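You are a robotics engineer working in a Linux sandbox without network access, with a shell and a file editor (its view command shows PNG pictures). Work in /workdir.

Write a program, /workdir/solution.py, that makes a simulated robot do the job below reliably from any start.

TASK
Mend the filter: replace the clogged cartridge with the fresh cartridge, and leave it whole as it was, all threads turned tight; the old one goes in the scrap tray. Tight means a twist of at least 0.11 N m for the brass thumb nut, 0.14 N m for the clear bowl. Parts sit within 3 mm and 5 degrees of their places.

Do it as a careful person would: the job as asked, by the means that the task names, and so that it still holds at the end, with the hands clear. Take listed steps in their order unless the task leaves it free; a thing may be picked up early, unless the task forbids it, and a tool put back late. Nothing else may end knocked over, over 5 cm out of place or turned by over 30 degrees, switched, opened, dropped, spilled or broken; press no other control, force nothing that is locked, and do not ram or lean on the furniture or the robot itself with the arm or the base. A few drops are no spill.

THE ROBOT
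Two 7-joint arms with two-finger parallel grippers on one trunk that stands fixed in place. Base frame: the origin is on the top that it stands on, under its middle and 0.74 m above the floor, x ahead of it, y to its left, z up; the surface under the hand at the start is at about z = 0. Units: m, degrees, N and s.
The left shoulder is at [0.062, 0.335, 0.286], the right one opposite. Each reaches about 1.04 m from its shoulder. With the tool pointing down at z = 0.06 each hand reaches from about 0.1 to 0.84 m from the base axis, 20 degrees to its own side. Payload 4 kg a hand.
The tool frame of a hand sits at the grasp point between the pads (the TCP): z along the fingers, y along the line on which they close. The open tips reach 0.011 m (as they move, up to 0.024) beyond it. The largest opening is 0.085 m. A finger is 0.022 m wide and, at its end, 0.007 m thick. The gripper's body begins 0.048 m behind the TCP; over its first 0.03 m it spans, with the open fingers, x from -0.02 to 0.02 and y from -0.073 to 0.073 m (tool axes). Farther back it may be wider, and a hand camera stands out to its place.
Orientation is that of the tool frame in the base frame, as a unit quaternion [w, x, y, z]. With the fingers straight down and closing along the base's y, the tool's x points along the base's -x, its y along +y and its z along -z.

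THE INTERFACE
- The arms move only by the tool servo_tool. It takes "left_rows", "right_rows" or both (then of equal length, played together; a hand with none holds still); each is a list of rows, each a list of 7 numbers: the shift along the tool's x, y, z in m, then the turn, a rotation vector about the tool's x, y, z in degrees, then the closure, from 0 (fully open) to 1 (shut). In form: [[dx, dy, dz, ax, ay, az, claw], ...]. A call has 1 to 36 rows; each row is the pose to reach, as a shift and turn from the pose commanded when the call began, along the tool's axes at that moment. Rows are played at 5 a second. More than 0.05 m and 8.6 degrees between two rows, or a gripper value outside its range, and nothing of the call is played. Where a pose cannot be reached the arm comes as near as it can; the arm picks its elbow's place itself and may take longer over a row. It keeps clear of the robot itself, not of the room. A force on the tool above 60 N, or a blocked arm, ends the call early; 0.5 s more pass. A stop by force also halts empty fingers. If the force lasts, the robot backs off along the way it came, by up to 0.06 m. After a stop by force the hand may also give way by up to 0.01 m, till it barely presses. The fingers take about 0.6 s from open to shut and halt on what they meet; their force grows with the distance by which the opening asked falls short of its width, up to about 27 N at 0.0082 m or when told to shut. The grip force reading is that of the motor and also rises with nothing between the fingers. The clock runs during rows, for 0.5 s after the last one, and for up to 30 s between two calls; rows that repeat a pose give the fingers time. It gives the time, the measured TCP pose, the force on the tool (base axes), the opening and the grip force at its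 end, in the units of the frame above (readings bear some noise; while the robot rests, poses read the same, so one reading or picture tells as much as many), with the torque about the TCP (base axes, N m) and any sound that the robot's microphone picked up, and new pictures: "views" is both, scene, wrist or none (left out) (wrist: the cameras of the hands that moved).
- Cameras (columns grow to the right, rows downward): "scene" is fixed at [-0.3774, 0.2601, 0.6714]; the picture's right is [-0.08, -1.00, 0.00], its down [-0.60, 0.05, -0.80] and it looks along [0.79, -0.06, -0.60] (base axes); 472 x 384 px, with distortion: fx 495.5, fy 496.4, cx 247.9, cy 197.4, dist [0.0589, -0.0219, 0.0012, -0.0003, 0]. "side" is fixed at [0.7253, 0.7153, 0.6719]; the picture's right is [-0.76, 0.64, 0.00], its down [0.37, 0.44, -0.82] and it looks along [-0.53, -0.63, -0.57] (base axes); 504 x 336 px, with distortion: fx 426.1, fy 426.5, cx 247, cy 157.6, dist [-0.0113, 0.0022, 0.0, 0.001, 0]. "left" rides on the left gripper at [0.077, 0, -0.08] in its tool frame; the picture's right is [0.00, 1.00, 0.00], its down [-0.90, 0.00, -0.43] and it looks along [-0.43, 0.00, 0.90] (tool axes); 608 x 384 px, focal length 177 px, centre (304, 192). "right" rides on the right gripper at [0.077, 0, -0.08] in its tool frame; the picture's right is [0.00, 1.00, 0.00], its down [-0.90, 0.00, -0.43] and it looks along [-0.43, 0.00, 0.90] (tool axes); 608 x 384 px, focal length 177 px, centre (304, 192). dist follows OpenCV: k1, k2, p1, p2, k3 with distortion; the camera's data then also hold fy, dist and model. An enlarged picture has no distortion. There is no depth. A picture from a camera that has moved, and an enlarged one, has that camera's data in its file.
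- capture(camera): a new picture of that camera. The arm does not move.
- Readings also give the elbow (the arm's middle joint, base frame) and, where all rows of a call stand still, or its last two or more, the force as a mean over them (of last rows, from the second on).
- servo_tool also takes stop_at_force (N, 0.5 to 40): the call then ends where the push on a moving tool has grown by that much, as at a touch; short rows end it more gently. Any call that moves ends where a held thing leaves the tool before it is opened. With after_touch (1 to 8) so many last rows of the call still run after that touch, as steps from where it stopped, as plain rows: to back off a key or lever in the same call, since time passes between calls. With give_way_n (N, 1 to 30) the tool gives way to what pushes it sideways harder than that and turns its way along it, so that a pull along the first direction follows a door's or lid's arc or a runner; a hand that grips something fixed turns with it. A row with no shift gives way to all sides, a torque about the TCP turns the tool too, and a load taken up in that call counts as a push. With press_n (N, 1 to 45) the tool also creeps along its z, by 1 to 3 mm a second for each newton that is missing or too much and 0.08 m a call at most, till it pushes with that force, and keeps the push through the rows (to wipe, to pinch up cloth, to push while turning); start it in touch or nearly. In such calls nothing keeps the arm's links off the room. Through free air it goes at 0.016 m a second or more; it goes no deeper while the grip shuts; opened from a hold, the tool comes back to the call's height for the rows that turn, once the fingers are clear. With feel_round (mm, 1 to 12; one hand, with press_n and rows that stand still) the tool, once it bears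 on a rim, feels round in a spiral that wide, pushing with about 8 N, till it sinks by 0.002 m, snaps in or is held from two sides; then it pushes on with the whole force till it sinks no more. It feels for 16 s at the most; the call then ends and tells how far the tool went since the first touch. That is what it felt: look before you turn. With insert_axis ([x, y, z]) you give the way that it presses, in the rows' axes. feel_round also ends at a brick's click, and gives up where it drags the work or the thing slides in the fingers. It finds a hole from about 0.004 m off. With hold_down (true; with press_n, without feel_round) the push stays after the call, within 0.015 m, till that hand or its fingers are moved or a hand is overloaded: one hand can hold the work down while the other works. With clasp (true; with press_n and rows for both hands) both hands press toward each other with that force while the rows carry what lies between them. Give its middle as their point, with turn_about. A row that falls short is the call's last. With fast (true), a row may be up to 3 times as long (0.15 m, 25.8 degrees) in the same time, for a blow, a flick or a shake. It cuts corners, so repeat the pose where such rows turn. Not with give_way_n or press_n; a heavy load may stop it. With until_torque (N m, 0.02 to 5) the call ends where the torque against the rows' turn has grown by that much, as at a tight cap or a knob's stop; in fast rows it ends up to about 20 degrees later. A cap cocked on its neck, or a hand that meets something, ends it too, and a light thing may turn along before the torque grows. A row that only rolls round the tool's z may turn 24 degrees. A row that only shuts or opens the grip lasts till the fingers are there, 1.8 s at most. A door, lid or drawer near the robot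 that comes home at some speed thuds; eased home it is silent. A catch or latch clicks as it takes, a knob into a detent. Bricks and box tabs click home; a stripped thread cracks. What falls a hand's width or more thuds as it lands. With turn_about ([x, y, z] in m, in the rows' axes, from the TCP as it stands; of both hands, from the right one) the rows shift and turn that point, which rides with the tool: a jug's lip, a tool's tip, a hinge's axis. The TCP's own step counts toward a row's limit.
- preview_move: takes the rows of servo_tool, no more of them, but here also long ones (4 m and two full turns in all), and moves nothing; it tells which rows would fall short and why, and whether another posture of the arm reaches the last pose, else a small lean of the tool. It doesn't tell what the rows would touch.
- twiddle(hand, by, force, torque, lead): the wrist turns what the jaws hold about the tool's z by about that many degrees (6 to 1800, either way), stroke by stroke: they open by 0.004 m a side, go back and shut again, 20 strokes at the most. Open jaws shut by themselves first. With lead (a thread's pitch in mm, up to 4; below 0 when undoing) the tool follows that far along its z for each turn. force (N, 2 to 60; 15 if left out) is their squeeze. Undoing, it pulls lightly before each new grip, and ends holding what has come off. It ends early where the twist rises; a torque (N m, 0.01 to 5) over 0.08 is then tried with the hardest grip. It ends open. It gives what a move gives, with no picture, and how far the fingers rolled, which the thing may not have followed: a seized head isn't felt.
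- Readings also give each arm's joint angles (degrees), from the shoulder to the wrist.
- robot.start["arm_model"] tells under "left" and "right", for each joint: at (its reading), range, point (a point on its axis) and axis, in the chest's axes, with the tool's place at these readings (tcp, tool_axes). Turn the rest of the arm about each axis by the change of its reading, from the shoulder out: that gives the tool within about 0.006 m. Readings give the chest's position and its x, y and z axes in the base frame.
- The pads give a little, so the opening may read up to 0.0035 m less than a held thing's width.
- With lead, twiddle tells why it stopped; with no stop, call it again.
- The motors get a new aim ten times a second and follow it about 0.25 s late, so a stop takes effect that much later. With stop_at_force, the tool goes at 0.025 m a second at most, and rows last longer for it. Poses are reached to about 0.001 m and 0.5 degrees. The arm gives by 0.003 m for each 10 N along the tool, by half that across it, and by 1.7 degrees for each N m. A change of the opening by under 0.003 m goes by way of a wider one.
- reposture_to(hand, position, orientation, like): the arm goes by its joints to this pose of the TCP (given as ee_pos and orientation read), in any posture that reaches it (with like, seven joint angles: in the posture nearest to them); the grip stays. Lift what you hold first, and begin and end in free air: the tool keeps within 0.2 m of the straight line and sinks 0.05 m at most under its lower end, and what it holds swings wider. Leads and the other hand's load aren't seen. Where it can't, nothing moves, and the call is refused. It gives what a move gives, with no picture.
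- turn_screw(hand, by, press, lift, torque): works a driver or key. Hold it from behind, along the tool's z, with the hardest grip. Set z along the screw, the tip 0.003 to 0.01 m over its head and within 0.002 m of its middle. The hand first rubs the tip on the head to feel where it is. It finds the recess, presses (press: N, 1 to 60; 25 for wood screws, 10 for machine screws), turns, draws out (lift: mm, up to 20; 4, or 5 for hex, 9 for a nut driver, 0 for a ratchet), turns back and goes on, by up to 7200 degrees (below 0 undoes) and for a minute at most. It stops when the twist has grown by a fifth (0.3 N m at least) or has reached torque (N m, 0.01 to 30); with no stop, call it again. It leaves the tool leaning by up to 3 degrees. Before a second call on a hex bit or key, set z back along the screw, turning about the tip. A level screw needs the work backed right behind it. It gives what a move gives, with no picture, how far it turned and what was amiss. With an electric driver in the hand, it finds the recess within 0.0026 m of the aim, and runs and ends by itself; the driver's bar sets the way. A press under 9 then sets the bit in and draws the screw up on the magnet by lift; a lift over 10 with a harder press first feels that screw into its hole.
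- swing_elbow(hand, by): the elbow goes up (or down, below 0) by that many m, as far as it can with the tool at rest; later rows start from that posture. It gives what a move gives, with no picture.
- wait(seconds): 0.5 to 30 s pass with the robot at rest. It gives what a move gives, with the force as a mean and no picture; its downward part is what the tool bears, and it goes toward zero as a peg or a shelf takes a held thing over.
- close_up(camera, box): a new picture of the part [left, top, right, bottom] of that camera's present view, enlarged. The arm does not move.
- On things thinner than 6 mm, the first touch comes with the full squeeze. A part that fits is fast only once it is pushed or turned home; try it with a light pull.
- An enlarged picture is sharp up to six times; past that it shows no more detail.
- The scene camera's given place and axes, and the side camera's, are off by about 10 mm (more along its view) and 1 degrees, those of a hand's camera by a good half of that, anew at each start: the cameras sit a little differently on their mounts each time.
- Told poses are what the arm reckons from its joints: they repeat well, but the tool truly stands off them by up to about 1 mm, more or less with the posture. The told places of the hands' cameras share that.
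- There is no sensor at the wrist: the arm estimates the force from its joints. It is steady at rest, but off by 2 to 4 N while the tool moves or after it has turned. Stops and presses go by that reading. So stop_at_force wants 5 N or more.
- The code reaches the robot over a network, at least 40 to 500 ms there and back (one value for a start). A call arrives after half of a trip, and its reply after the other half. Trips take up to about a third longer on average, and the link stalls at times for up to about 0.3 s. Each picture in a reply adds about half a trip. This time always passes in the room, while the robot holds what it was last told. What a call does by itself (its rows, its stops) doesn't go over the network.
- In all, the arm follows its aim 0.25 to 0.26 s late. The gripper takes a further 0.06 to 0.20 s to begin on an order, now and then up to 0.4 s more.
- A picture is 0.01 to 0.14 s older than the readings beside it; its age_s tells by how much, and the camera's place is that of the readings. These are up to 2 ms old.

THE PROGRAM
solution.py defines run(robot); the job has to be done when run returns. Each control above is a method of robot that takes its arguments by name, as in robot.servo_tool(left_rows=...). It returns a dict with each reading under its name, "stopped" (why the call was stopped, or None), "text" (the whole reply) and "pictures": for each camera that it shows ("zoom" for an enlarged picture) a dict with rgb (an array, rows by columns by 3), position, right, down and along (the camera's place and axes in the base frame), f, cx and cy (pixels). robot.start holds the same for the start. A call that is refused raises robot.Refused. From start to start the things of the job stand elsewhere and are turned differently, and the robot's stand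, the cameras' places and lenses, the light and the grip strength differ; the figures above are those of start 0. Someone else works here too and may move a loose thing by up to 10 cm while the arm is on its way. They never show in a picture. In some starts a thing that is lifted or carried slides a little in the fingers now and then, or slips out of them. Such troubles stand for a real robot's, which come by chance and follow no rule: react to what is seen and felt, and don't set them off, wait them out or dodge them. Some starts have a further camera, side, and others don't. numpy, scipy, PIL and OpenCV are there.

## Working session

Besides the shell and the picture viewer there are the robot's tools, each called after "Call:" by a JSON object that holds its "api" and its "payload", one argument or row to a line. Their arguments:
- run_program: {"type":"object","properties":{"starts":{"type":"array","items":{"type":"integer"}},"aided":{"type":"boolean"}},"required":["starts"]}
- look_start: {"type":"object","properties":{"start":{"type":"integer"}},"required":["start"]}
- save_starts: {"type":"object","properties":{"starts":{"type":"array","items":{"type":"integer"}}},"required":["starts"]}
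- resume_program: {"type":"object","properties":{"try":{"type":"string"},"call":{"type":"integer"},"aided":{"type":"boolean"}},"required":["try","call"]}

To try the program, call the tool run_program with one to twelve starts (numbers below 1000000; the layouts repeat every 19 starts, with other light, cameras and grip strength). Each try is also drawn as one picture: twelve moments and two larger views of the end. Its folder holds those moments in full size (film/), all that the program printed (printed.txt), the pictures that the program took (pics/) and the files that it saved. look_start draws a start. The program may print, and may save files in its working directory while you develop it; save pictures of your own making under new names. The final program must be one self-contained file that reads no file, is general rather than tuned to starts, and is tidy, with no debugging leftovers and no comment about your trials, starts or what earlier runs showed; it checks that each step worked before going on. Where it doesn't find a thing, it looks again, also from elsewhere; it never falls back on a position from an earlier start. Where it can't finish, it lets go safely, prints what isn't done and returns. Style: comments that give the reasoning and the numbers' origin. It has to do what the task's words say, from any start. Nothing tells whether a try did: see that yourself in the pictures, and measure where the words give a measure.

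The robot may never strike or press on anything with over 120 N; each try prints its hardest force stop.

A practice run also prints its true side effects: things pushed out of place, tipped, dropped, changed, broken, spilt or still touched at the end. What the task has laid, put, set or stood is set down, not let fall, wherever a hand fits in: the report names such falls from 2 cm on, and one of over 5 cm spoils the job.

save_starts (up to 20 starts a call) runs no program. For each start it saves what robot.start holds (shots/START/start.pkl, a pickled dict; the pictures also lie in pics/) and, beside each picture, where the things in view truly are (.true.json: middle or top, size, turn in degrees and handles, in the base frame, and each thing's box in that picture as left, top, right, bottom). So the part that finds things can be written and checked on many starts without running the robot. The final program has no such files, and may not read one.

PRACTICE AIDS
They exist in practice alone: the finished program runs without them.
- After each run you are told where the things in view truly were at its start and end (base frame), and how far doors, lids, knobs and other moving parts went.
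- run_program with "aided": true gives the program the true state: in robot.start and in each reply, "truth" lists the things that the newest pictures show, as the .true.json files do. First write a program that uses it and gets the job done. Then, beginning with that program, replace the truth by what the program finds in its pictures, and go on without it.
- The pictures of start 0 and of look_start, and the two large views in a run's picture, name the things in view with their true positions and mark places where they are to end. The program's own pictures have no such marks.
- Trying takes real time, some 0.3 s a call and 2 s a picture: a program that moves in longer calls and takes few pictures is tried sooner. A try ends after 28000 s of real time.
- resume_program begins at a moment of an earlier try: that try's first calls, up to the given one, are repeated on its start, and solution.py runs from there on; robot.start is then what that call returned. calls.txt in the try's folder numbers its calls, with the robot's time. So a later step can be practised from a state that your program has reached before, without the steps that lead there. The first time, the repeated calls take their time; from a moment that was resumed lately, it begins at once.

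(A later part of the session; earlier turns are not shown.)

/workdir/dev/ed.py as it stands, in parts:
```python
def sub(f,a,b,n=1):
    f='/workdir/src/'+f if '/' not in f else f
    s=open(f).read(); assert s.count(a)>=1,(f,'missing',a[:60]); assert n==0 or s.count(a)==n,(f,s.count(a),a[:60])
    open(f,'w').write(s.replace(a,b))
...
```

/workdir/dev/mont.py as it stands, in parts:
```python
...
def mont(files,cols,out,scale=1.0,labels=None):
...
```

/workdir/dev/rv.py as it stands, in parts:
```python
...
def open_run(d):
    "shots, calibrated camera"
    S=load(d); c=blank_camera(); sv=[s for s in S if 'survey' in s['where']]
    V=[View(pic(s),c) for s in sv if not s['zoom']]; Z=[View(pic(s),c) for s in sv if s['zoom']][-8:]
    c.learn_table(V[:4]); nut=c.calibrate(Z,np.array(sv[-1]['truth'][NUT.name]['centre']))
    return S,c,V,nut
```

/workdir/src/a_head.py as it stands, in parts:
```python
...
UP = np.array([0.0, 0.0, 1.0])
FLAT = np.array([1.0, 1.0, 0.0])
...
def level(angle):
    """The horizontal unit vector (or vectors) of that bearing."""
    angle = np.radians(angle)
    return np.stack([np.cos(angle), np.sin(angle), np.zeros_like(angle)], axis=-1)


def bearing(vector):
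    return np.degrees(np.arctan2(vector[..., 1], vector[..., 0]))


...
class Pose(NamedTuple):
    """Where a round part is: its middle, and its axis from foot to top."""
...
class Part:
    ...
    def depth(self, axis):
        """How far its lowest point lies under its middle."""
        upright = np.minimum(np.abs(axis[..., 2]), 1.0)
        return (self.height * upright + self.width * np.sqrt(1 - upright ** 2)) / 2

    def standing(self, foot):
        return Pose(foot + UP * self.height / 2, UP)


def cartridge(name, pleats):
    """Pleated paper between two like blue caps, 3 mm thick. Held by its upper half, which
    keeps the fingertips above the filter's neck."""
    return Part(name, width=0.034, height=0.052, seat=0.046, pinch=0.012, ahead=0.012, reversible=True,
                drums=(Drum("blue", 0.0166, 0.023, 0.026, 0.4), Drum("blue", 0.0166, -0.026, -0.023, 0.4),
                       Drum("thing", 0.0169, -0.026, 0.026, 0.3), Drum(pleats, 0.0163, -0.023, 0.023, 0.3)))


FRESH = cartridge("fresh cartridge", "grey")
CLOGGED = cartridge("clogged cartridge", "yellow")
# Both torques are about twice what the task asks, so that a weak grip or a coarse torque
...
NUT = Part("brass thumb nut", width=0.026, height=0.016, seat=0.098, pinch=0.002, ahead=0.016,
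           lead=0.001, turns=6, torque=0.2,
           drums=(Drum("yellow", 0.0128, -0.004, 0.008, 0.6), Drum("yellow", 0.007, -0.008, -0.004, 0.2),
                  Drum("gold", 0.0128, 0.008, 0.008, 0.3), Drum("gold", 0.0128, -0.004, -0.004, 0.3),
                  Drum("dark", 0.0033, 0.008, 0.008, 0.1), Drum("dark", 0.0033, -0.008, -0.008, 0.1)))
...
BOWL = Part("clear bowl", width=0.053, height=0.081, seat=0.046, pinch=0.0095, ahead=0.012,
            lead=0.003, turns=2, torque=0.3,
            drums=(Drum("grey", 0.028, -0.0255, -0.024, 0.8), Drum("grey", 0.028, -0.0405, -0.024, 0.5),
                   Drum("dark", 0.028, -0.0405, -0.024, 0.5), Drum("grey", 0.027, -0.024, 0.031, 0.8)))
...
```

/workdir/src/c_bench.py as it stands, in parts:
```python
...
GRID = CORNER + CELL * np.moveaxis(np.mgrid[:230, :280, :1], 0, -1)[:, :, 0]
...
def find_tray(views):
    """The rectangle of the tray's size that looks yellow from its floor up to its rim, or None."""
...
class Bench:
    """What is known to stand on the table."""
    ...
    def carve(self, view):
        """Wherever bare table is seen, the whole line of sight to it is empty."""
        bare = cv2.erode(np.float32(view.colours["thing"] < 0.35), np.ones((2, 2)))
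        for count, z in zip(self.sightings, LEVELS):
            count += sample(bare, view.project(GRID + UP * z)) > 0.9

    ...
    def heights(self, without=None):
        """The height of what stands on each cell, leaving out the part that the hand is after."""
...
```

```bash
cd /workdir && cat src/e_job.py
```

```text
# ------------------------------------------------------------------- the job

ATTEMPTS = 10               # for each step
STROKE = 2 * MOST_ROLL
SPARE = 0.018               # the fingers open this much wider than a part, where there is room
LEAST_SPARE = 0.008


def crowding(gap):
    """The cost of a stance that leaves this gap: none from 15 mm on, steep under 2 mm."""
    return ramp(gap, 0.015, 0.002) + np.maximum(0.002 - gap, 0) / 0.002


def resting_lean(skew):
    """The most nearly upright way (0, 90, -90 or 180 degrees of lean) to put down a part that
    sits askew in the fingers. Its lean is its skew less the tool's pitch."""
    leans = 0, 90, -90
    return np.select([np.abs(wrap(skew - lean - np.mean(PITCHES))) <= np.ptp(PITCHES) / 2 + 8 for lean in leans], leans, 180)


class Job:
    def __init__(self, robot):
        # The hand that starts in front of the trunk is the one over the work.
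        hands = sorted(("left", "right"), key=lambda hand: abs(robot.start[f"{hand}_ee_pos"][1]))
        self.arm, self.idle_arm = (Arm(robot, hand) for hand in hands)
        self.robot = robot
        self.camera = Camera(self.arm)
        self.bench = Bench()
        self.part = None  # the part being worked on
        self.hold = None  # its pose in the tool frame, while the arm is laden
        self.mishaps = 0
        self.to_do = [("take off the clear bowl", BOWL, self.put_aside),
                      ("take off the brass thumb nut", NUT, self.put_aside),
                      ("put the clogged cartridge in the scrap tray", CLOGGED, self.put_in_tray),
                      ("put the fresh cartridge on the filter", FRESH, self.slip_on),
                      ("screw the brass thumb nut tight", NUT, self.screw_on),
                      ("screw the clear bowl tight", BOWL, self.screw_on)]

    def work(self):
        self.persist("move the other arm aside", self.park_idle_arm)
        self.persist("find the filter and the tray", self.survey)
        while self.to_do:
            title, self.part, deliver = self.to_do[0]
            self.persist(title, lambda: self.handle(deliver))
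            self.to_do.pop(0)

    def attempt(self, title, action):
        try:
            action()
        except (Mishap, self.robot.Refused) as trouble:
            print(f"{title}: {trouble}")
            self.mishaps += 1
            return False
        return True

    def persist(self, title, action):
        if not any(self.attempt(title, action) for _ in range(ATTEMPTS)):
            raise Stuck(f"could not {title}")

    def handle(self, deliver):
        if self.arm.laden:  # still held after a mishap: a new grip is the cure
            self.get_rid()
            if deliver == self.put_aside and not self.bench.is_on_filter(self.part):
                return
        if self.part not in self.bench.parts:
            self.find()
        if self.part.lead and self.bench.is_on_filter(self.part):
            self.unscrew()
        else:
            self.pick_up()
        deliver()

    def get_rid(self):
        """Empty the hand: a part that its thread holds stays there, any other goes on the table."""
        if self.comes_off():
            self.put_aside()
        else:
            self.release()

    def withdraw(self):
        """Leave nothing in the hand, and the hand well above the work."""
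        for action in (self.get_rid, self.lower_and_release):
            if self.arm.laden:
                self.attempt(f"let go of the {self.part.name}", action)
        self.attempt("lift the hand clear", lambda: self.arm.rise(ALOFT))

    # ---- getting about

    def balls(self):
        hand = hand_balls(self.arm.reading("opening"))
        return np.vstack([hand, load_balls(self.part, self.hold)]) if self.arm.laden else hand

    def route(self, goal, room):
        """The way across from over here to over the goal, 12 mm above what is mapped and above
        any part that someone may have moved. No higher: what slips from low down stays near."""
        path, balls = self.arm.sweep(goal), self.balls()
        lifts = np.arange(0, 0.35, 0.005)
        trials = path.moved(np.outer(lifts - 0.012, UP)[:, None])
        gaps = clearance(room, trials, balls)
        lowest = trials.place[..., 2] + np.min(path.axes[:, 2] @ balls[:, :3].T - balls[:, 3], axis=1)
        fine = (gaps >= np.minimum(gaps[-1], 0.008)) & (lowest > (FRESH if self.arm.laden else BOWL).height)
        return path.moved(np.outer(ndimage.maximum_filter1d(lifts[fine.argmax(axis=0)], 5), UP))

    def travel(self, goal):
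        arm, route = self.arm, self.route(goal, self.bench.room())
        arm.rise(route.place[0, 2])
        arm.cross(route, 0.02 if arm.laden else 0.035)
        if length(arm.place - goal.place) > 0.002:
            arm.move(goal, 0.02)

    def manageable(self, stances, room):
        """Which stances the arm reaches, with room for its elbow (0.05 thick) to drift 30 degrees."""
        return self.arm.reaches(stances) & np.all([room(self.arm.elbow(stances, swing)) > 0.05 for swing in (-30, 30)], axis=0)

    def choose(self, costs, stances, entries, exits):
        """The index of the cheapest stance that the arm can get to by its entry and leave by its exit."""
        room = self.bench.room()
        costs = costs + (self.arm.roll(stances) / 200) ** 2
        costs[~(self.manageable(stances, room) & self.manageable(entries, room))] = np.inf
        for _ in range(40):
            best = costs.argmin()
            if np.isinf(costs[best]):
                break
            stance, entry = stances.select(best), entries.select(best)
            if self.arm.can_follow(self.route(entry, room).then(entry, stance, exits.select(best))):
                return best
            costs[(length(stances.place - stance.place) < 0.06) & (np.abs(stances.pitch - stance.pitch) < 5)
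                  & (np.abs(wrap(stances.heading - stance.heading)) < 25)] = np.inf
        raise Mishap("the arm cannot get there")

    def over_filter(self):
        """Stand over the filter with the last joint centred."""
        self.travel(self.arm.rolled(self.bench.filter + UP * 0.17, 0))

    def park_idle_arm(self):
        arm = self.idle_arm
        arm.rise(0.45)
        place = arm.shoulder * FLAT + 0.24 * level(45 * arm.side) + UP * 0.5
        roll = np.clip(-arm.side * arm.reading("joint angles")[6], -MOST_ROLL, MOST_ROLL)
        arm.move(arm.sweep(arm.rolled(place, roll)))

    # ---- looking

    def survey(self):
        """Find the filter, calibrate the camera on its nut, and map the bench."""
        arm, camera, bench = self.arm, self.camera, self.bench
        arm.rise(0.38)
        views = []
        elsewhere = 0.06 * level(140 * self.mishaps) * (self.mishaps > 0)
        for x, y, roll in ((0.30, 0.0, 130), (0.25, 0.10, 40), (0.30, 0.0, -50), (0.22, -0.02, -135)):
            place = np.array([x, -arm.side * y, 0.38]) + elsewhere
            arm.move(arm.sweep(arm.rolled(place, -arm.side * roll, pitch=10)))
            views.append(camera.picture())
        camera.learn_table(views)

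        # The leaflet has a picture of the nut, so make sure before going down to it.
        nut = find_nut(views)
        arm.move(arm.sweep(arm.rolled(nut * FLAT + UP * ALOFT, arm.side * MOST_ROLL)))
        if fit(NUT, [camera.close_up(nut, 0.05)], Pose(nut, UP), (0.008, 0.008, 0))[0] < SEEN:
            raise Mishap("the nut is not to be seen")

        # Near and far, and off to the sides, to tell a shift of the camera from a turn.
        close_ups = []
        for roll, z, x, y in ((-135, 0.30, 0, 0.05), (-135, 0.16, 0, 0), (-45, 0.16, -0.03, 0.04), (-45, 0.26, 0, 0),
                              (45, 0.16, 0, 0), (45, 0.20, -0.03, -0.05), (135, 0.28, 0, 0), (135, 0.16, 0, 0)):
            stance = arm.rolled(nut * FLAT + UP * z, -arm.side * roll)
            aside = stance.moved(stance.axes @ [x, y, 0])
            arm.move(arm.sweep(aside if length((aside.place - arm.shoulder) * FLAT) > REACH[0] else stance))
            views.append(camera.picture())
            close_ups.append(camera.close_up(nut, 0.035))
        bench.filter = camera.calibrate(close_ups, nut) * FLAT
        bench.tray = find_tray(views[:4])
        if bench.tray is None:
            raise Mishap("the tray is not to be seen")
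        for view in views:
            bench.carve(view)
        bench.parts = {part: part.standing(bench.filter + UP * part.seat) for part in (CLOGGED, NUT, BOWL)}

        blue = np.mean([view.shows("blue", GRID + UP * FRESH.height) for view in views[:4]], axis=0)
        for score, pose in guesses(FRESH, views[:4], GRID[(blue > 0.3) & bench.table], 1, UP[None]):
            if score > SEEN:  # if not, it is searched for when it is needed
                bench.parts[FRESH] = pose

    def circle(self, target):
        """Go to three places aloft that see the target from different sides, about 25 degrees
        off the vertical, and pause at each."""
        offsets = np.arange(-0.3, 0.31, 0.05)
        x, y, heading = combinations(offsets, offsets, np.arange(0, 360, 30))
        places = target * FLAT + np.column_stack([x, y, np.full_like(x, ALOFT)])
        stances = Stance(places, heading, np.zeros_like(x))
        eyes = (places + 0.077 * level(heading)) * FLAT
        ahead = np.sum((target - places) * level(heading), axis=1)
        costs = 10 * np.abs(length(eyes - target * FLAT) - 0.18)
        costs += crowding(clearance(self.bench.room(), stances, self.balls()) - 0.02)
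        costs[np.abs(ahead) > 0.15] = np.inf  # behind the fingers, or out of the picture
        for _ in range(3):
            best = self.choose(costs, stances, stances, stances)
            self.travel(stances.select(best))
            yield
            costs += 3 * ramp(length(eyes - eyes[best]), 0.28, 0)

    def find(self):
        """Look for the part, first round the hand and then farther and farther afield."""
        part, bench = self.part, self.bench
        self.arm.open_to(WIDEST)
        last_seen = self.arm.place * FLAT
        self.arm.rise(0.15)
        for target in (last_seen, *(bench.filter + 0.25 * level(angle) for angle in (-90, 90, 180, 0))):
            views = [self.camera.picture() for _ in self.circle(target)]
            others = [pose.middle for pose in bench.parts.values()]
            for _, guess in guesses(part, views, bench.floors(views), 4):
                if all(length(guess.middle - other) > 0.02 for other in others) and self.inspect(guess):
                    return
        raise Stuck(f"the {part.name} is nowhere to be seen")

    def inspect(self, guess):
        """Look at a likely place from three sides; if the part is there, note how it lies."""
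        part = self.part
        views = [self.camera.close_up(guess.middle, part.height / 2 + 0.04) for _ in self.circle(guess.middle)]
        steps = np.linspace(-1, 1, 13) * max(part.height * 0.6, 0.015)
        foot = guess.middle - UP * part.depth(guess.axis)
        floors = foot + np.column_stack(combinations(steps, steps, [0, 0.01]))
        starts = [found for axis in RESTING_AXES for found in guesses(part, views, floors, 1, axis[None])]
        fits = [fit(part, views, start, (0.003, 0.003, 0.003), (10, 10, 10))
                for _, start in sorted(starts, key=lambda found: -found[0])[:5]]
        # Taken for the right way up, an upside-down nut would have its collar in the table.
        fits = [(score, pose) for score, pose in fits if pose.middle[2] > part.depth(pose.axis) - 0.0035]
        score, (middle, axis) = max(fits, key=lambda found: found[0], default=(0, guess))
        if score < SEEN:
            return False
        if part.reversible and axis[2] < 0:
            axis = -axis
        self.bench.parts[part] = part.at_rest(Pose(middle, axis))
        return True

    def confirm(self, within):
        """See that the part still is where it was; returns by how little it is off."""
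        part = self.part
        before = self.bench.parts.pop(part)
        view = self.camera.close_up(before.middle, part.height / 2 + 0.03)
        score, pose = fit(part, [view], before, (0.005, 0.005, 0))
        if score < STILL_THERE:
            raise Mishap("it is no longer where it was")
        if part is NUT:  # from so near, its collar adds 0.06 or more when it is on top
            other_score, other = fit(part, [view], Pose(before.middle, -before.axis), (0.005, 0.005, 0))
            pose = other if other_score > score + 0.04 else pose
        self.bench.parts[part] = pose
        if length(pose.middle - before.middle) > within or pose.axis @ before.axis < 0:
            raise Mishap("it is not quite as it was")
        return pose.middle - before.middle

    def held_pose(self):
        return Pose(self.arm.place + self.arm.axes @ self.hold.middle, self.arm.axes @ self.hold.axis)

    @property
    def skew(self):
        """How far the held part's top leans from the wrist toward the camera."""
        return np.degrees(np.arctan2(self.hold.axis[0], -self.hold.axis[2]))

    def check_hold(self):
        """See whether the nut has slid or turned in the fingers. One view tells depth less well than
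        the grip was aimed, so a new pose is believed only where it matches clearly better. The
        long parts are seen too nearly end on for this; a slide of theirs shows when they touch."""
        if self.part is not NUT:
            return
        arm, pose = self.arm, self.held_pose()
        view = self.camera.close_up(pose.middle, 0.028)
        fits = [fit(NUT, [view], pose, (0.002 * wide, 0.0005, 0.003 * wide), (0, 5 * wide, 0), arm.axes)
                for wide in (1, 3)]
        score, seen = max(fits, key=lambda found: found[0])
        match = matcher(NUT, [view], pose.middle, 0.0013)
        if score > SEEN and match(*seen)[0] > 1.25 * match(*pose)[0]:
            self.hold = Pose((seen.middle - arm.place) @ arm.axes * [1, 0, 1], seen.axis @ arm.axes)

    def check_home(self):
        """See from above that the part sits on the filter's axis at the height of its seat."""
        part = self.part
        home = part.standing(self.bench.filter + UP * part.seat)
        self.over_filter()
        score, pose = fit(part, [self.camera.close_up(home.middle, 0.045)], home, (0.0004, 0.0004, 0.004))
        if score < STILL_THERE or abs(pose.middle[2] - home.middle[2]) > 0.004:
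            del self.bench.parts[part]
            raise Mishap("it is not seen on its seat")

    # ---- taking hold

    def grip(self):
        part, arm = self.part, self.arm
        pose = self.bench.parts.pop(part)
        arm.open_to(0)
        if abs(arm.reading("opening") - part.width) > 0.005:  # the pads give by up to 3.5 mm
            arm.open_to(part.width + SPARE)
            raise Mishap("the fingers did not close on it")
        # Closing centres the part between the pads and squares it to them.
        middle, axis = np.array([pose.middle - arm.place, pose.axis]) @ arm.axes * [1, 0, 1]
        self.hold = Pose(middle, axis / length(axis))
< truncated 5 characters >   arm.laden = True

    def release(self, spare=SPARE):
        self.bench.parts[self.part] = self.held_pose()
        self.arm.laden = False
        self.arm.open_to(self.part.width + spare)

    def plan_grasp(self):
        """The stance to grip the part in and the opening to come with. Along its axis is best;
        failing that, a grip from which it can be put down more nearly upright."""
        part = self.part
        middle, axis = self.bench.parts[part]
        heading, pitch, end = combinations(bearing(axis) + np.arange(0, 360, 10), np.arange(PITCHES[0], PITCHES[1] + 1, 5),
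                                           [1, -1] if part.reversible else [1])
        axes = np.outer(end, axis)
        stances = Stance(middle + part.pinch * axes, heading, pitch).backed(part.ahead)
        floor = max(middle[2] - part.depth(axis), 0)
        too_low = floor + 0.003 + tip_depth(part.width, pitch) - stances.place[:, 2]
        stances = stances.moved(np.outer(np.maximum(too_low, 0), UP))

        room, balls = self.bench.room(without=part), hand_balls(part.width + LEAST_SPARE)
        gaps = np.min([clearance(room, stances.backed(back), balls) for back in (0, 0.02, 0.05, 0.08)], axis=0)
        skew = wrap(np.degrees(np.arctan2(np.sum(axes * level(heading), axis=1), axes[:, 2])) + pitch)
        askance = np.abs(level(heading + 90) @ axis)  # the sine of its angle to the pads
        costs = crowding(gaps) + 10 * askance + 2 * ramp(np.abs(skew), 0, 5) + np.abs(pitch) / 100
        costs += np.abs(resting_lean(skew)) / 45 + np.abs(self.setting_pitch(skew) - wrap(skew - resting_lean(skew))) / 10
        costs[(askance > 0.3) | (gaps < -0.015)] = np.inf
        best = self.choose(costs, stances, stances.backed(0.08), stances.moved(UP * 0.08))
        self.bench.parts[part] = Pose(middle, axes[best])
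        return stances.select(best), part.width + np.clip(LEAST_SPARE + 2 * gaps[best] - 0.006, LEAST_SPARE, SPARE)

    @staticmethod
    def setting_pitch(skew):
        return np.clip(wrap(skew - resting_lean(skew)), *PITCHES)

    def pick_up(self):
        arm = self.arm
        stance, opening = self.plan_grasp()
        self.travel(stance.backed(0.08))
        arm.open_to(opening)
        stance = stance.moved(self.confirm(0.006))
        # Someone may move it while the hand comes, so look again with the tips just short of it.
        arm.creep(stance.backed(self.part.width * 0.7 + 0.012))
        stance = stance.moved(self.confirm(0.003))
        arm.follow(stance, 0.005, stop_at_force=GUARD)
        if length(arm.place - stance.place) > 0.004:
            del self.bench.parts[self.part]
            arm.move(arm.stance.backed(0.04))
            raise Mishap("the fingers met something on their way to it")
        self.grip()

    # ---- putting down

    def carrying(self, middles, heading, pitch):
        """The stances that bring the held part's middle to those places."""
        stances = Stance(middles, heading, pitch)
        return stances.moved(-stances.axes @ self.hold.middle)

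    def resting_on(self, floors, heading, pitch):
        """The stances in which the held part, or else a fingertip, just touches the floor points."""
        stances = self.carrying(floors, heading, pitch)
        rise = np.maximum(self.part.depth(stances.axes @ self.hold.axis),
                          floors[..., 2] + tip_depth(self.part.width, pitch) - stances.place[..., 2])
        return stances.moved(np.multiply.outer(rise, UP))

    def touch_down(self, floor, heading, pitch):
        """Lower the part till it bears; says whether that was on the floor point. It may have slid
        down in the fingers a little, while anything in the way is at least as thick as the nut."""
        arm, stance = self.arm, self.resting_on(floor, heading, pitch)
        touched = arm.follow(stance.moved(UP * 0.012), 0.005, stop_at_force=GUARD)
        touched = touched or arm.follow(stance._replace(place=stance.place * FLAT), 0.002, stop_at_force=6)
        early = arm.place[2] - stance.place[2]
        if early > 0.003:  # should it touch as early at the next place, that will be right
            self.hold = self.hold._replace(middle=self.hold.middle - early * UP @ arm.axes)
        return bool(touched) and early < 0.01

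    def let_go(self):
        self.release()
        self.arm.move(self.arm.stance.backed(self.part.width * 0.7 + 0.03), 0.015)

    def lower_and_release(self):
        self.arm.follow(self.arm.stance.moved(-UP * self.arm.place[2]), 0.004, stop_at_force=6)
        self.let_go()

    def plan_spot(self):
        """A bare place near the filter with room to put the part down and to take it again."""
        part, bench, room = self.part, self.bench, self.bench.room()
        spots = GRID[::3, ::3].reshape(-1, 3)
        margins = np.minimum(room(spots), -bench.tray.inset(spots)) - max(part.width, part.height) / 2
        usable = (margins > 0.005) & (length(spots - bench.filter) < 0.35) & (spots[:, 0] > 0.08)
        spots, margins = spots[usable], margins[usable]
        costs = 6 * length(spots - bench.filter) + 2 * ramp(margins, 0.045, 0.005)
        for pose in bench.parts.values():  # leave room for the hand at the other parts too
            costs += 2 * ramp(length(spots - pose.middle * FLAT), 0.12, 0.06)

        index, heading = combinations(np.arange(len(spots)), np.arange(0, 360, 20))
        pitch = np.full(len(index), self.setting_pitch(self.skew))
        stances = self.resting_on(spots[index], heading, pitch)
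        next_pitch = {0: 0, 90: PITCHES[0]}.get(int(resting_lean(self.skew)), PITCHES[1])
        again = stances._replace(pitch=np.full(len(index), next_pitch))
        balls = hand_balls(part.width + SPARE)
        costs = costs[index] + sum(crowding(clearance(room, s, balls) - 0.01) for s in (stances, again))
        costs[~(self.manageable(again, room) & self.manageable(again.backed(0.08), room))] = np.inf
        best = self.choose(costs, stances, stances.moved(UP * 0.06), stances.backed(0.06))
        return spots[index[best]], stances.select(best)

    def put_aside(self):
        part = self.part
        spot, stance = self.plan_spot()
        self.travel(stance.moved(UP * 0.06))
        skew = self.skew
        self.check_hold()
        if abs(wrap(self.skew - skew)) > 15:
            raise Mishap("it has turned in the fingers")
        if not self.touch_down(spot, stance.heading, self.setting_pitch(self.skew)):
            self.bench.bad_spots.append(spot)
            raise Mishap("it did not come to rest on the table")
        lean = np.radians(resting_lean(self.skew))
        axis = np.cos(lean) * UP + np.sin(lean) * level(stance.heading)
        self.let_go()
        self.bench.parts[part] = Pose(self.bench.parts[part].middle * FLAT + UP * part.depth(axis), axis)
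        self.confirm(0.015)

    def look_for_tray(self):
        """The tray is loose, so it is looked for anew whenever it matters."""
        tray = find_tray([self.camera.picture()])
        tray = tray or find_tray([self.camera.picture() for _ in self.circle(self.bench.tray.middle)])
        if tray is None:
            raise Mishap("the tray is not to be seen")
        self.bench.tray = tray

    def plan_tray_spot(self):
        """Upright in the tray's middle if the arm reaches that; else off the middle, leaning or lying."""
        tray = self.bench.tray
        along, heading, lean = combinations(np.linspace(-0.03, 0.03, 5), np.arange(0, 360, 15),
                                            [0, -10, 10, -20, 20, -30, 30, -90, 90])
        spots = tray.middle + np.outer(along, level(tray.yaw)) + UP * TRAY_FLOOR
        pitch = wrap(self.skew - lean)
        stances = self.resting_on(spots, heading, pitch)
        balls = np.vstack([hand_balls(self.part.width + SPARE), load_balls(self.part, self.hold)])
        costs = crowding(clearance(self.bench.room(), stances, balls)) + 20 * np.abs(along) + np.sqrt(np.abs(lean) / 10)
        costs[(pitch < PITCHES[0]) | (pitch > PITCHES[1])] = np.inf
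        best = self.choose(costs, stances, stances.moved(UP * 0.06), stances.backed(0.06))
        return spots[best], stances.select(best)

    def put_in_tray(self):
        bench = self.bench
        inside = TRAY_WALL + self.part.width / 2
        for _ in range(4):
            spot, stance = self.plan_tray_spot()
            self.travel(stance.moved(UP * 0.06))
            self.look_for_tray()
            if bench.tray.inset(spot) < inside + 0.012 or self.arm.place[2] > stance.place[2] + 0.07:
                continue
            landed = self.touch_down(spot, stance.heading, stance.pitch)
            bench.tray = find_tray([self.camera.picture()]) or bench.tray
            if landed and bench.tray.inset(spot) > inside - CELL:
                break
        else:
            raise Mishap("it did not come to rest in the tray")
        self.let_go()
        self.arm.rise(0.16)
        # Standing or lying, a cartridge shows 100 square mm (four cells) or more of its blue caps.
        view = self.camera.picture()
        bench.tray = find_tray([view]) or bench.tray
        if np.sum(view.shows("blue", GRID + UP * TRAY_RIM)[bench.tray.inset(GRID) > 0]) < 3:
            del bench.parts[self.part]
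            raise Mishap("it is not seen in the tray")

    # ---- work on the filter

    def on_axis(self, foot, roll):
        """The stance for gripping the part when it stands on the filter with its foot that high."""
        part = self.part
        return self.arm.rolled(self.bench.filter + UP * (foot + part.height / 2 + part.pinch + part.ahead), roll)

    def regrip(self, foot, roll):
        """Open, roll round the part and take it again."""
        arm, stance = self.arm, self.on_axis(foot, roll)
        self.release()
        self.bench.parts[self.part] = self.part.standing(self.bench.filter + UP * foot)
        arm.spin(arm.roll(arm.stance) - roll)
        if length(arm.place - stance.place) > 0.0012:  # poses are reached to about a millimetre
            arm.move(stance)
        self.grip()

    def comes_off(self):
        """Pull by 5 mm. A free part follows; a thread holds it, and the arm gives at about 10 N."""
        if self.arm.nudge(-0.005) > 0.0025:
            return True
        self.arm.nudge(0.005)
        return False

    def unscrew(self):
        """Undo the part in long strokes, rising with its thread, and end holding it."""
        part, arm = self.part, self.arm
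        foot = self.bench.parts[part].middle[2] - part.height / 2
        self.over_filter()
        arm.open_to(part.width + SPARE)
        arm.spin(MOST_ROLL)
        arm.creep(self.on_axis(foot, -MOST_ROLL))
        self.grip()
        for _ in range(int(part.turns * 360 / STROKE) + 5):  # some to spare, should the pads slip
            arm.spin(-STROKE, part.lead, self.hold.middle * FLAT)
            foot += part.lead * STROKE / 360
            if foot > part.loose_seat + part.lead / 10 and self.comes_off():
                return
            foot = min(foot, part.loose_seat)
            self.regrip(foot, -MOST_ROLL)
        raise Mishap("it does not come off its thread")

    def held_square(self):
        slid = self.hold.middle - [0, 0, self.part.pinch + self.part.ahead]
        return abs(self.skew) < 4 and length(slid) < 0.005

    def lower_onto_filter(self, roll):
        """Bring the part down the filter's axis till it bears on its seat or its thread."""
        part, arm = self.part, self.arm

        def at(foot, roll=roll):
            stance = arm.rolled(self.bench.filter + UP * foot, roll)
            return stance.moved(-stance.axes @ (self.hold.middle - self.hold.axis * part.height / 2))

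        def too_high():
            return arm.place[2] - at(part.loose_seat).place[2]

        for _ in range(4):  # each new grip from the table rights it by up to a quarter turn
            if not self.held_square():
                self.put_aside()
                self.pick_up()
        above = NUT.seat + NUT.height + 0.012
        if self.held_square():
            self.travel(at(above, 0))
            arm.move(at(above))  # rolled from the middle, the elbow swings equally to both sides
            self.check_hold()
        if not self.held_square():
            raise Mishap("it does not sit square in the fingers")
        arm.creep(at(NECK_TOP + 0.008 if part is BOWL else STUD_TOP + 0.006))
        arm.follow(at(part.loose_seat - 0.008), 0.003, stop_at_force=8)
        arm.press(8)
        if too_high() > 0.0018:  # on the stud's tip or the neck's rim it stands 4 mm high or more
            arm.press(8, feel_round=4)
        if too_high() > 0.003:
            raise Mishap("it does not go down onto the filter")

    def slip_on(self):
        self.lower_onto_filter(0)
        self.let_go()
        self.check_home()

    def screw_on(self):
        part, arm = self.part, self.arm
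        self.lower_onto_filter(MOST_ROLL)
        # A light push during the first stroke makes the thread take. The part is let go of
        # only once a pull has shown that it did.
        arm.spin(STROKE, about=self.hold.middle * FLAT, press_n=5)
        arm.nudge(-5 / STIFFNESS)
        if self.comes_off():
            raise Mishap("its thread did not take")
        # Long strokes feel the twist only coarsely, so they end a quarter turn short of tight.
        left, stiff = part.turns * 360 - STROKE, False
        while left > 100 and not stiff:
            self.regrip(part.seat + part.lead * left / 360, MOST_ROLL)
            stiff = arm.spin(min(STROKE, left - 90), part.lead, self.hold.middle * FLAT, until_torque=0.5)
            left -= MOST_ROLL - arm.roll(arm.stance)
        self.regrip(part.seat + part.lead * left / 360, 60)
        self.release()
        if self.tighten() < left - 75:
            raise Mishap("its thread bound before it was home")
        self.bench.parts[part] = part.standing(self.bench.filter + UP * part.seat)
        if part is NUT:
            self.check_home()

    def tighten(self):
        """Turn to the torque till a further try meets it with next to no turn; returns the whole turn."""
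        part, arm = self.part, self.arm
        turned = []
        for _ in range(8):
            arm.reply = self.robot.twiddle(hand=arm.hand, by=540, lead=1000 * part.lead, force=25, torque=part.torque)
            turned.append(abs(arm.reply["fingers rolled"]))
            if "torque asked for" in (arm.reply["stopped"] or "") and turned[-1] < 15:
                arm.open_to(part.width + SPARE)
                return sum(turned)
        raise Mishap("it does not get tight")


def run(robot):
    job = Job(robot)
    try:
        job.work()
        print("The filter is mended: fresh cartridge in, nut and bowl tight, old cartridge in the tray.")
    except Stuck as reason:
        print(f"Stopped: {reason}. Not done: {'; '.join(title for title, _, _ in job.to_do)}.")
    finally:
        job.withdraw()
```

```bash
cd /workdir && cat dev/ed.py dev/build.sh dev/spy.py dev/pr.sh dev/lg.sh dev/t_survey.py dev/v.py dev/rv.py; ls; ls runs 2>/dev/null | tail -30
```

```text
def sub(f,a,b,n=1):
    f='/workdir/src/'+f if '/' not in f else f
    s=open(f).read(); assert s.count(a)>=1,(f,'missing',a[:60]); assert n==0 or s.count(a)==n,(f,s.count(a),a[:60])
    open(f,'w').write(s.replace(a,b))
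def cut(f,a,b,new):
    f='/workdir/src/'+f if '/' not in f else f
    s=open(f).read(); i=s.index(a); j=s.index(b,i+1) if b else len(s)
    open(f,'w').write(s[:i]+new+s[j:])
#!/bin/bash
# build.sh [extra harness files...] : final program + harness
cd /workdir; cat src/[a-z]_*.py "$@" > solution.py; python3 -m pyflakes solution.py 2>/dev/null; python3 -m py_compile solution.py && wc -l solution.py

# ---- development harness (not part of the final program) ----
import pickle as _pickle, traceback as _tb, sys as _sys
class Spy:
    def __init__(s, robot):
        s._r = robot; s.start = robot.start; s.Refused = robot.Refused; s.n = 0; s.shots = []; s.T = {}; s.last = robot.start; s.hand = 'right'
        s.log = open('log.txt', 'w'); s._truth(robot.start); s.tag = ''
    def _truth(s, r):
        s.T.update({t['name']: t for t in r.get('truth', []) if 'centre' in t})
    def __getattr__(s, name):
        f = getattr(s._r, name)
        def g(**k):
            r = f(**k); s.n += 1; s._truth(r)
            h = k.get('hand') or ('left' if 'left_rows' in k else 'right' if 'right_rows' in k else s.hand); s.hand = h
            where = '>'.join(x.name for x in _tb.extract_stack()[:-1] if x.filename == g.__code__.co_filename and x.name not in ('run', '_run', 'servo', 'follow', '<listcomp>'))
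            extra = ' | '.join(l for l in r['text'].split('\n') if not l.startswith(('left_', 'right_', 'chest', 'time_s', 'left joints', 'right joints')) and 'of its own' not in l)
            extra = extra.replace("the force on the tool changed by as much as was asked; the commanded pose now lies on the row's line, as far along as the tool got", 'TOUCH')
            opts = {a: b for a, b in k.items() if not a.endswith('_rows') and a not in ('hand', 'box', 'camera')}
            line = f"{s.n} {where} {name if name != 'servo_tool' else len(k.get(h + '_rows'))} {opts or ''}"
            if h + '_ee_pos' in r:
                s.last = r; w, x, y, z = r[h + '_orientation']; R = Rotation.from_quat([x, y, z, w]).as_matrix()
                line += f" t={r['time_s']} p={r[h + '_ee_pos']} hd={(np.degrees(np.arctan2(R[1, 1], R[0, 1])) + 270) % 360 - 180:.0f} tilt={np.degrees(np.arccos(min(1, -R[2, 2]))):.1f} F={r[h + '_force']} o={r[h + '_opening']} gf={r[h + '_finger_force']} q={[round(v) for v in r[h + '_joint angles']]} el={[round(v, 2) for v in r[h + '_elbow']]}"
            print(line, extra, file=s.log, flush=True)
            for c, p in r.get('pictures', {}).items():
                q = {a: b for a, b in p.items() if a != 'rgb'}; q['png'] = cv2.imencode('.png', p['rgb'])[1].tobytes()
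                s.shots.append(dict(n=s.n, cam=k.get('camera', c), zoom=c == 'zoom', pic=q, where=where, tag=s.tag, truth=dict(s.T), hand=h,
                                    read={a: b for a, b in s.last.items() if a.startswith(('left_', 'right_', 'time'))}))
            return r
        return g
_run = run
def run(robot):
    s = Spy(robot)
    import builtins
    def pr(*a, **k):
        if 'file' not in k: builtins.print('##', *a, file=s.log, flush=True)
        builtins.print(*a, **k)
    globals()['print'] = pr; globals()['_spy'] = s
    _fit = fit
    def logged_fit(part, views, guess, *a, **k):
        score, pose = _fit(part, views, guess, *a, **k); t = s.T.get(part.name)
        builtins.print(f"   FIT {_tb.extract_stack()[-2].name} {part.name} {score:.2f} at {np.round(pose.middle, 4)} ax {np.round(pose.axis, 2)} moved {np.round(1000 * (pose.middle - guess.middle), 1)}",
                       f"ERR {np.round(1000 * (pose.middle - t['centre']), 1)} tilt {t.get('tilt')}" if t else '', file=s.log, flush=True)
        return score, pose
    globals()['fit'] = logged_fit
    if '_hook' in globals(): _hook(s)
    try:
        _run(s)
    except Exception:
        print(_tb.format_exc())
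    finally:
        _pickle.dump(s.shots, open('shots.pkl', 'wb')); s.log.close()
        builtins.print(' ' * 2600)
#!/bin/bash
for d in $(ls -d /workdir/runs/$1_* | sort -t t -k4 -n); do echo "== ${d##*/}"; grep -v '^ *$' $d/printed.txt | cut -c1-200 | uniq -c; done; date
#!/bin/bash
# lg.sh RUN FROM TO : compact log
awk -v a=${2:-0} -v b=${3:-99999} '$1+0>0{n=$1+0} n>=a&&n<=b' /workdir/runs/$1/log.txt | sed 's/work>persist>//; s/<lambda>>handle>//; s/ gf=[0-9.]*//; s/ el=\[[^]]*\]//; s/stopped in row \([0-9]*\) ([a-z]* hand)/row \1/; s/brass thumb //; s/ cartridge//; s/, / /g; s/  */ /g' | ( [ -z "$Q" ] && sed 's/ q=\[[^]]*\]//' || cat ) | cut -c1-${W:-260}
from v import *
ims=[];lab=[]; out={}
for d in sorted(glob.glob('runs/01[12]*')):
    S=load(d); c=blank_camera(); V=[View(pic(s),c) for s in S[:20] if not s['zoom']]; Z=[View(pic(s),c) for s in S[:20] if s['zoom']]
    T=S[5]['truth']; t=time.time(); c.learn_table(V[:4]); views=V[:4]
    nut=find_nut(views); print(d[-7:],'nut %.1f'%(1000*length(nut-T[NUT.name]['centre'])),end=' ')
    b=Bench(); b.filter=c.calibrate(Z,nut)*FLAT; b.tray=find_tray(views); out[d]=c.mount,c.table
    print('tray',(b.tray.middle-T['scrap tray']['centre'])[:2]*1000,b.tray.yaw,end=' ')
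    for v in V: b.carve(v)
    b.parts = {part: part.standing(b.filter + UP * part.seat) for part in (CLOGGED, NUT, BOWL)}
    blue = np.mean([view.shows("blue", GRID + UP * FRESH.height) for view in views], axis=0)
    for sc,p in guesses(FRESH, views, GRID[(blue >.3) & b.table], 2, UP[None])[::-1]:
        print('fresh %.1f %.2f'%(1000*length(p.middle-T[FRESH.name]['centre']),sc),end=' ')
    b.parts[FRESH]=p; print('%.1fs'%(time.time()-t),end=' '); t=time.time(); H=b.heights(FRESH); b.room(); t=time.time(); b.room(); print('%.2fs'%(time.time()-t))
    im=cv2.applyColorMap((np.sqrt(np.minimum(H,.27)/.27)*255).astype('u1'),cv2.COLORMAP_TURBO); im[H==0]=255; im[H>1]=0
    ims.append(im[::-1,::-1].copy()); lab.append(d[-7:])
    for s in S:
        if not s['zoom'] and s['tag'] in('hand:clogged cartridge:carried','hand:clogged cartridge:low','hand:clogged cartridge:down','put:clogged cartridge'):
            v=View(pic(s),c); tr=find_tray([v]); print('      ',s['tag'][-7:],tr and ((tr.middle-T['scrap tray']['centre'])[:2]*1000,tr.yaw),'%.1f'%np.sum(v.shows("blue", GRID + UP * TRAY_RIM)[b.tray.inset(GRID) > 0]),end='')
    print()
    sv=[s for s in S if s['tag']=='survey'][4:]
    if sv:
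        name=[l for l in open(d+'/printed.txt') if l.startswith('LOST')][0][5:].split(' {')[0]; P=PARTS[name]; W=[View(pic(s),c) for s in sv][:3]; t=time.time()
        b.parts={}; fl=b.floors(W)
        print('    LOST',name,len(W),len(fl),[(round(1000*length(g.middle-sv[-1]['truth'][name]['centre'])),round(float(matcher(P,W,g.middle,.005)(*g)[0]),2),g.axis) for _,g in guesses(P,W,fl,4)],'%.1fs'%(time.time()-t))
mont(ims,4,'pics/m.png',1.7,lab); pickle.dump(out,open('dev/cams.pkl','wb'))
import sys,time,glob; sys.path.insert(0,'/workdir/dev')
from data import *
for f in sorted(glob.glob('/workdir/src/[a-z]_*.py')): exec(compile(open(f).read(),f,'exec'))
np.set_printoptions(precision=2,suppress=True,linewidth=200)
PARTS={p.name:p for p in (NUT,BOWL,FRESH,CLOGGED)}
def blank_camera(mount=None,table=None):
    c=Camera.__new__(Camera); c.mount=np.zeros(6) if mount is None else mount; c.table=table; return c
def draw(view,part,pose,im=None,col=(0,0,255)):
    im=view.rgb[...,::-1].copy() if im is None else im
    for d in part.drums:
        o=outline(view,d,pose.middle[None],pose.axis[None])[0]
        cv2.polylines(im,[np.clip(o*16,-1e6,1e6).astype('i4')],True,col,1,cv2.LINE_AA,4)
    return im
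def tool(s):
    h=s['hand']; w,x,y,z=s['read'][h+'_orientation']; return np.array(s['read'][h+'_ee_pos']),Rotation.from_quat([x,y,z,w]).as_matrix()
from v import *
def open_run(d):
    "shots, calibrated camera"
    S=load(d); c=blank_camera(); sv=[s for s in S if 'survey' in s['where']]
    V=[View(pic(s),c) for s in sv if not s['zoom']]; Z=[View(pic(s),c) for s in sv if s['zoom']][-8:]
    c.learn_table(V[:4]); nut=c.calibrate(Z,np.array(sv[-1]['truth'][NUT.name]['centre']))
    return S,c,V,nut
__pycache__
dev
pics
runs
shots
solution.py
src
start0
007_start0
008_start0
009_start0
010_start0
011_start5
011_start9
012_start1
012_start10
012_start12
012_start13
012_start15
012_start17
012_start2
012_start3
012_start7
012_start8
013_start0
013_start2
014_start1
014_start10
014_start11
014_start14
014_start17
014_start3
014_start4
014_start5
014_start6
014_start7
014_start8
014_start9
```

```bash
cd /workdir && grep -n "def inspect" -A28 dev/src_v1/e_job.py; cat dev/data.py dev/mkcache.py; cat dev/t_ik.py | head -80
```

```text
207:    def inspect(self, guess):
208-        """Look at a likely place from three sides; if the part is there, note how it lies."""
209-        part = self.part
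210-        views = [self.camera.close_up(guess.middle, part.height / 2 + 0.04) for _ in self.circle(guess.middle)]
211-        steps = np.linspace(-1, 1, 13) * max(part.height * 0.6, 0.015)
212-        foot = guess.middle - UP * part.depth(guess.axis)
213-        floors = foot + np.column_stack(combinations(steps, steps, [0, 0.01]))
214-        starts = [found for axis in RESTING_AXES for found in guesses(part, views, floors, 1, axis[None])]
215-        fits = [fit(part, views, start, (0.003, 0.003, 0.003), (10, 10, 10))
216-                for _, start in sorted(starts, key=lambda found: -found[0])[:5]]
217-        score, pose = max(fits, key=lambda found: found[0], default=(0, None))
218-        if score < SEEN:
219-            return False
220-        middle, axis = pose
221-        if part.reversible and axis[2] < 0:
222-            axis = -axis
223-        self.bench.parts[part] = Pose(middle, axis)
224-        return True
225-
226-    def confirm(self, within):
227-        """See that the part still is where it was; returns by how little it is off."""
228-        part = self.part
229-        before = self.bench.parts.pop(part)
230-        view = self.camera.close_up(before.middle, part.height / 2 + 0.03)
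231-        score, pose = fit(part, [view], before, (0.005, 0.005, 0))
232-        if score < SEEN:
233-            raise Mishap("it is no longer where it was")
234-        self.bench.parts[part] = pose
235-        if length(pose.middle - before.middle) > within:
import pickle,cv2,numpy as np,glob,sys
sys.path.insert(0,'/workdir/dev')
from mont import mont
def load(d):
    S=pickle.load(open(d+'/shots.pkl','rb'))
    for s in S: s['run']=d.split('/')[-1]
    return S
def rgb(s): return cv2.imdecode(np.frombuffer(s['pic']['png'],'u1'),1)
def pic(s): return dict(s['pic'],rgb=rgb(s))
from rv import *
import os
f='dev/cams.pkl'; cams=pickle.load(open(f,'rb'))
for pat in sys.argv[1:]:
    for d in sorted(glob.glob(f'runs/{pat}_*')):
        if d not in cams: S,c,_,_=open_run(d); cams[d]=c.mount,c.table
pickle.dump(cams,open(f,'wb'))
from v import *
import re,ast
def fk(m,q):
    R=np.eye(3); t=np.zeros(3); P=[];A=[]
    for p,a,d in zip(np.array(m['point']),np.array(m['axis']),np.radians(q-np.array(m['at']))):
        P.append(R@p+t); A.append(R@a); r=Rotation.from_rotvec(a*d).as_matrix(); t=t+R@(p-r@p); R=R@r
    c=np.array([0,0,.2856])
    return np.array(P)+c,np.array(A),R@m['tcp']+t+c,R@np.array(m['tool_axes']).T
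def step(m,q,p,R,lam,w,its=3):
    for _ in range(its):
        P,A,t,T=fk(m,q); J=np.vstack([np.cross(A,t-P).T,w*A.T]); e=np.hstack([p-t,w*Rotation.from_matrix(R@T.T).as_rotvec()])
        q=q+np.degrees(J.T@np.linalg.solve(J@J.T+lam**2*np.eye(6),e))
    return q
for s in (4,9):
    st=pickle.load(open(f'shots/{s}/start.pkl','rb')); hand='left' if s==9 else 'right'; m=st['arm_model'][hand]; prev=None; k=0
    for l in list(open(f'runs/014_start{s}/log.txt'))[3:]:
        g=re.search(r' q=(\[.*?\])',l)
        if not g: continue
        q=np.array(ast.literal_eval(g[1]),float); _,_,t,T=fk(m,q)
        if prev is not None and 'swing' not in l and 'twiddle' not in l and np.abs(q-prev).max()>25:
            _,_,t0,T0=fk(m,prev); sh=np.array([.06,.33 if s==9 else -.33,0])
            def pol(t,T):
                h=bearing(T[:,1])+90; az=bearing(t-sh); return [length((t-sh)*FLAT),az,t[2],wrap(h-az),np.degrees(np.arctan2(T[:,2]@level(h),-T[2,2]))]
            if 'spin' in l:
                k+=1
                if k>4: prev=q; continue
            p=prev.copy()
            for r,az,z,ro,pi in np.linspace(pol(t0,T0),pol(t,T),30)[1:]:
                S=Stance(sh+r*level(az)+z*UP,az+ro,pi); p=step(m,p,S.place,S.axes,.01,.3)
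            print(s,l.split()[0],l.split()[1][-28:],prev.astype(int),q.astype(int),np.round(p-q).astype(int),'elbow err %.0f'%(1000*length(fk(m,p)[0][3]-fk(m,q)[0][3])))
        prev=q
```

```bash
cd /workdir && cat > /tmp/e1.py <<'EOF'
import sys; sys.path.insert(0,'dev')
from ed import *
sub('a_head.py','''        return Pose(foot + UP * self.height / 2, UP)
''','''        return Pose(foot + UP * self.height / 2, UP)

    def at_rest(self, pose):
        """A match is good to about 2 mm and 8 degrees. A part that is seen within that of standing
        or lying on the table does stand or lie there."""
        middle, axis = pose
        for resting in (UP, -UP, level(bearing(axis))):
            if axis @ resting > np.cos(np.radians(8)):
                axis = resting
        if middle[2] < self.depth(axis) + 0.002:
            middle = middle * FLAT + UP * self.depth(axis)
        return Pose(middle, axis)
''')
sub('e_job.py','''        spots = GRID[::3, ::3].reshape(-1, 3)
''','''        spots = GRID[::3, ::3][ndimage.binary_erosion(bench.table, iterations=12)[::3, ::3]]
''')
EOF
python3 /tmp/e1.py && dev/build.sh dev/spy.py
cat > dev/t_walls.py <<'EOF'
from rv import *
ims=[];lab=[]
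for d in sorted(glob.glob('runs/%s_*'%sys.argv[1])):
    S,c,V,nut=open_run(d); b=Bench(); b.filter=nut*FLAT; b.tray=find_tray(V[:4])
    for v in V: b.carve(v)
    b.parts = {part: part.standing(b.filter + UP * part.seat) for part in (CLOGGED, NUT, BOWL)}
    H=b.heights()
    im=cv2.applyColorMap((np.sqrt(np.minimum(H,.27)/.27)*255).astype('u1'),cv2.COLORMAP_TURBO); im[H==0]=255; im[H>1]=0
    im[b.table&~ndimage.binary_erosion(b.table)]=(255,0,255)
    ims.append(im[::-1,::-1].copy()); lab.append(d[-7:])
mont(ims,4,'pics/m.png',1.5,lab)
EOF
python3 dev/t_walls.py 014
```

```text
1410 solution.py
```

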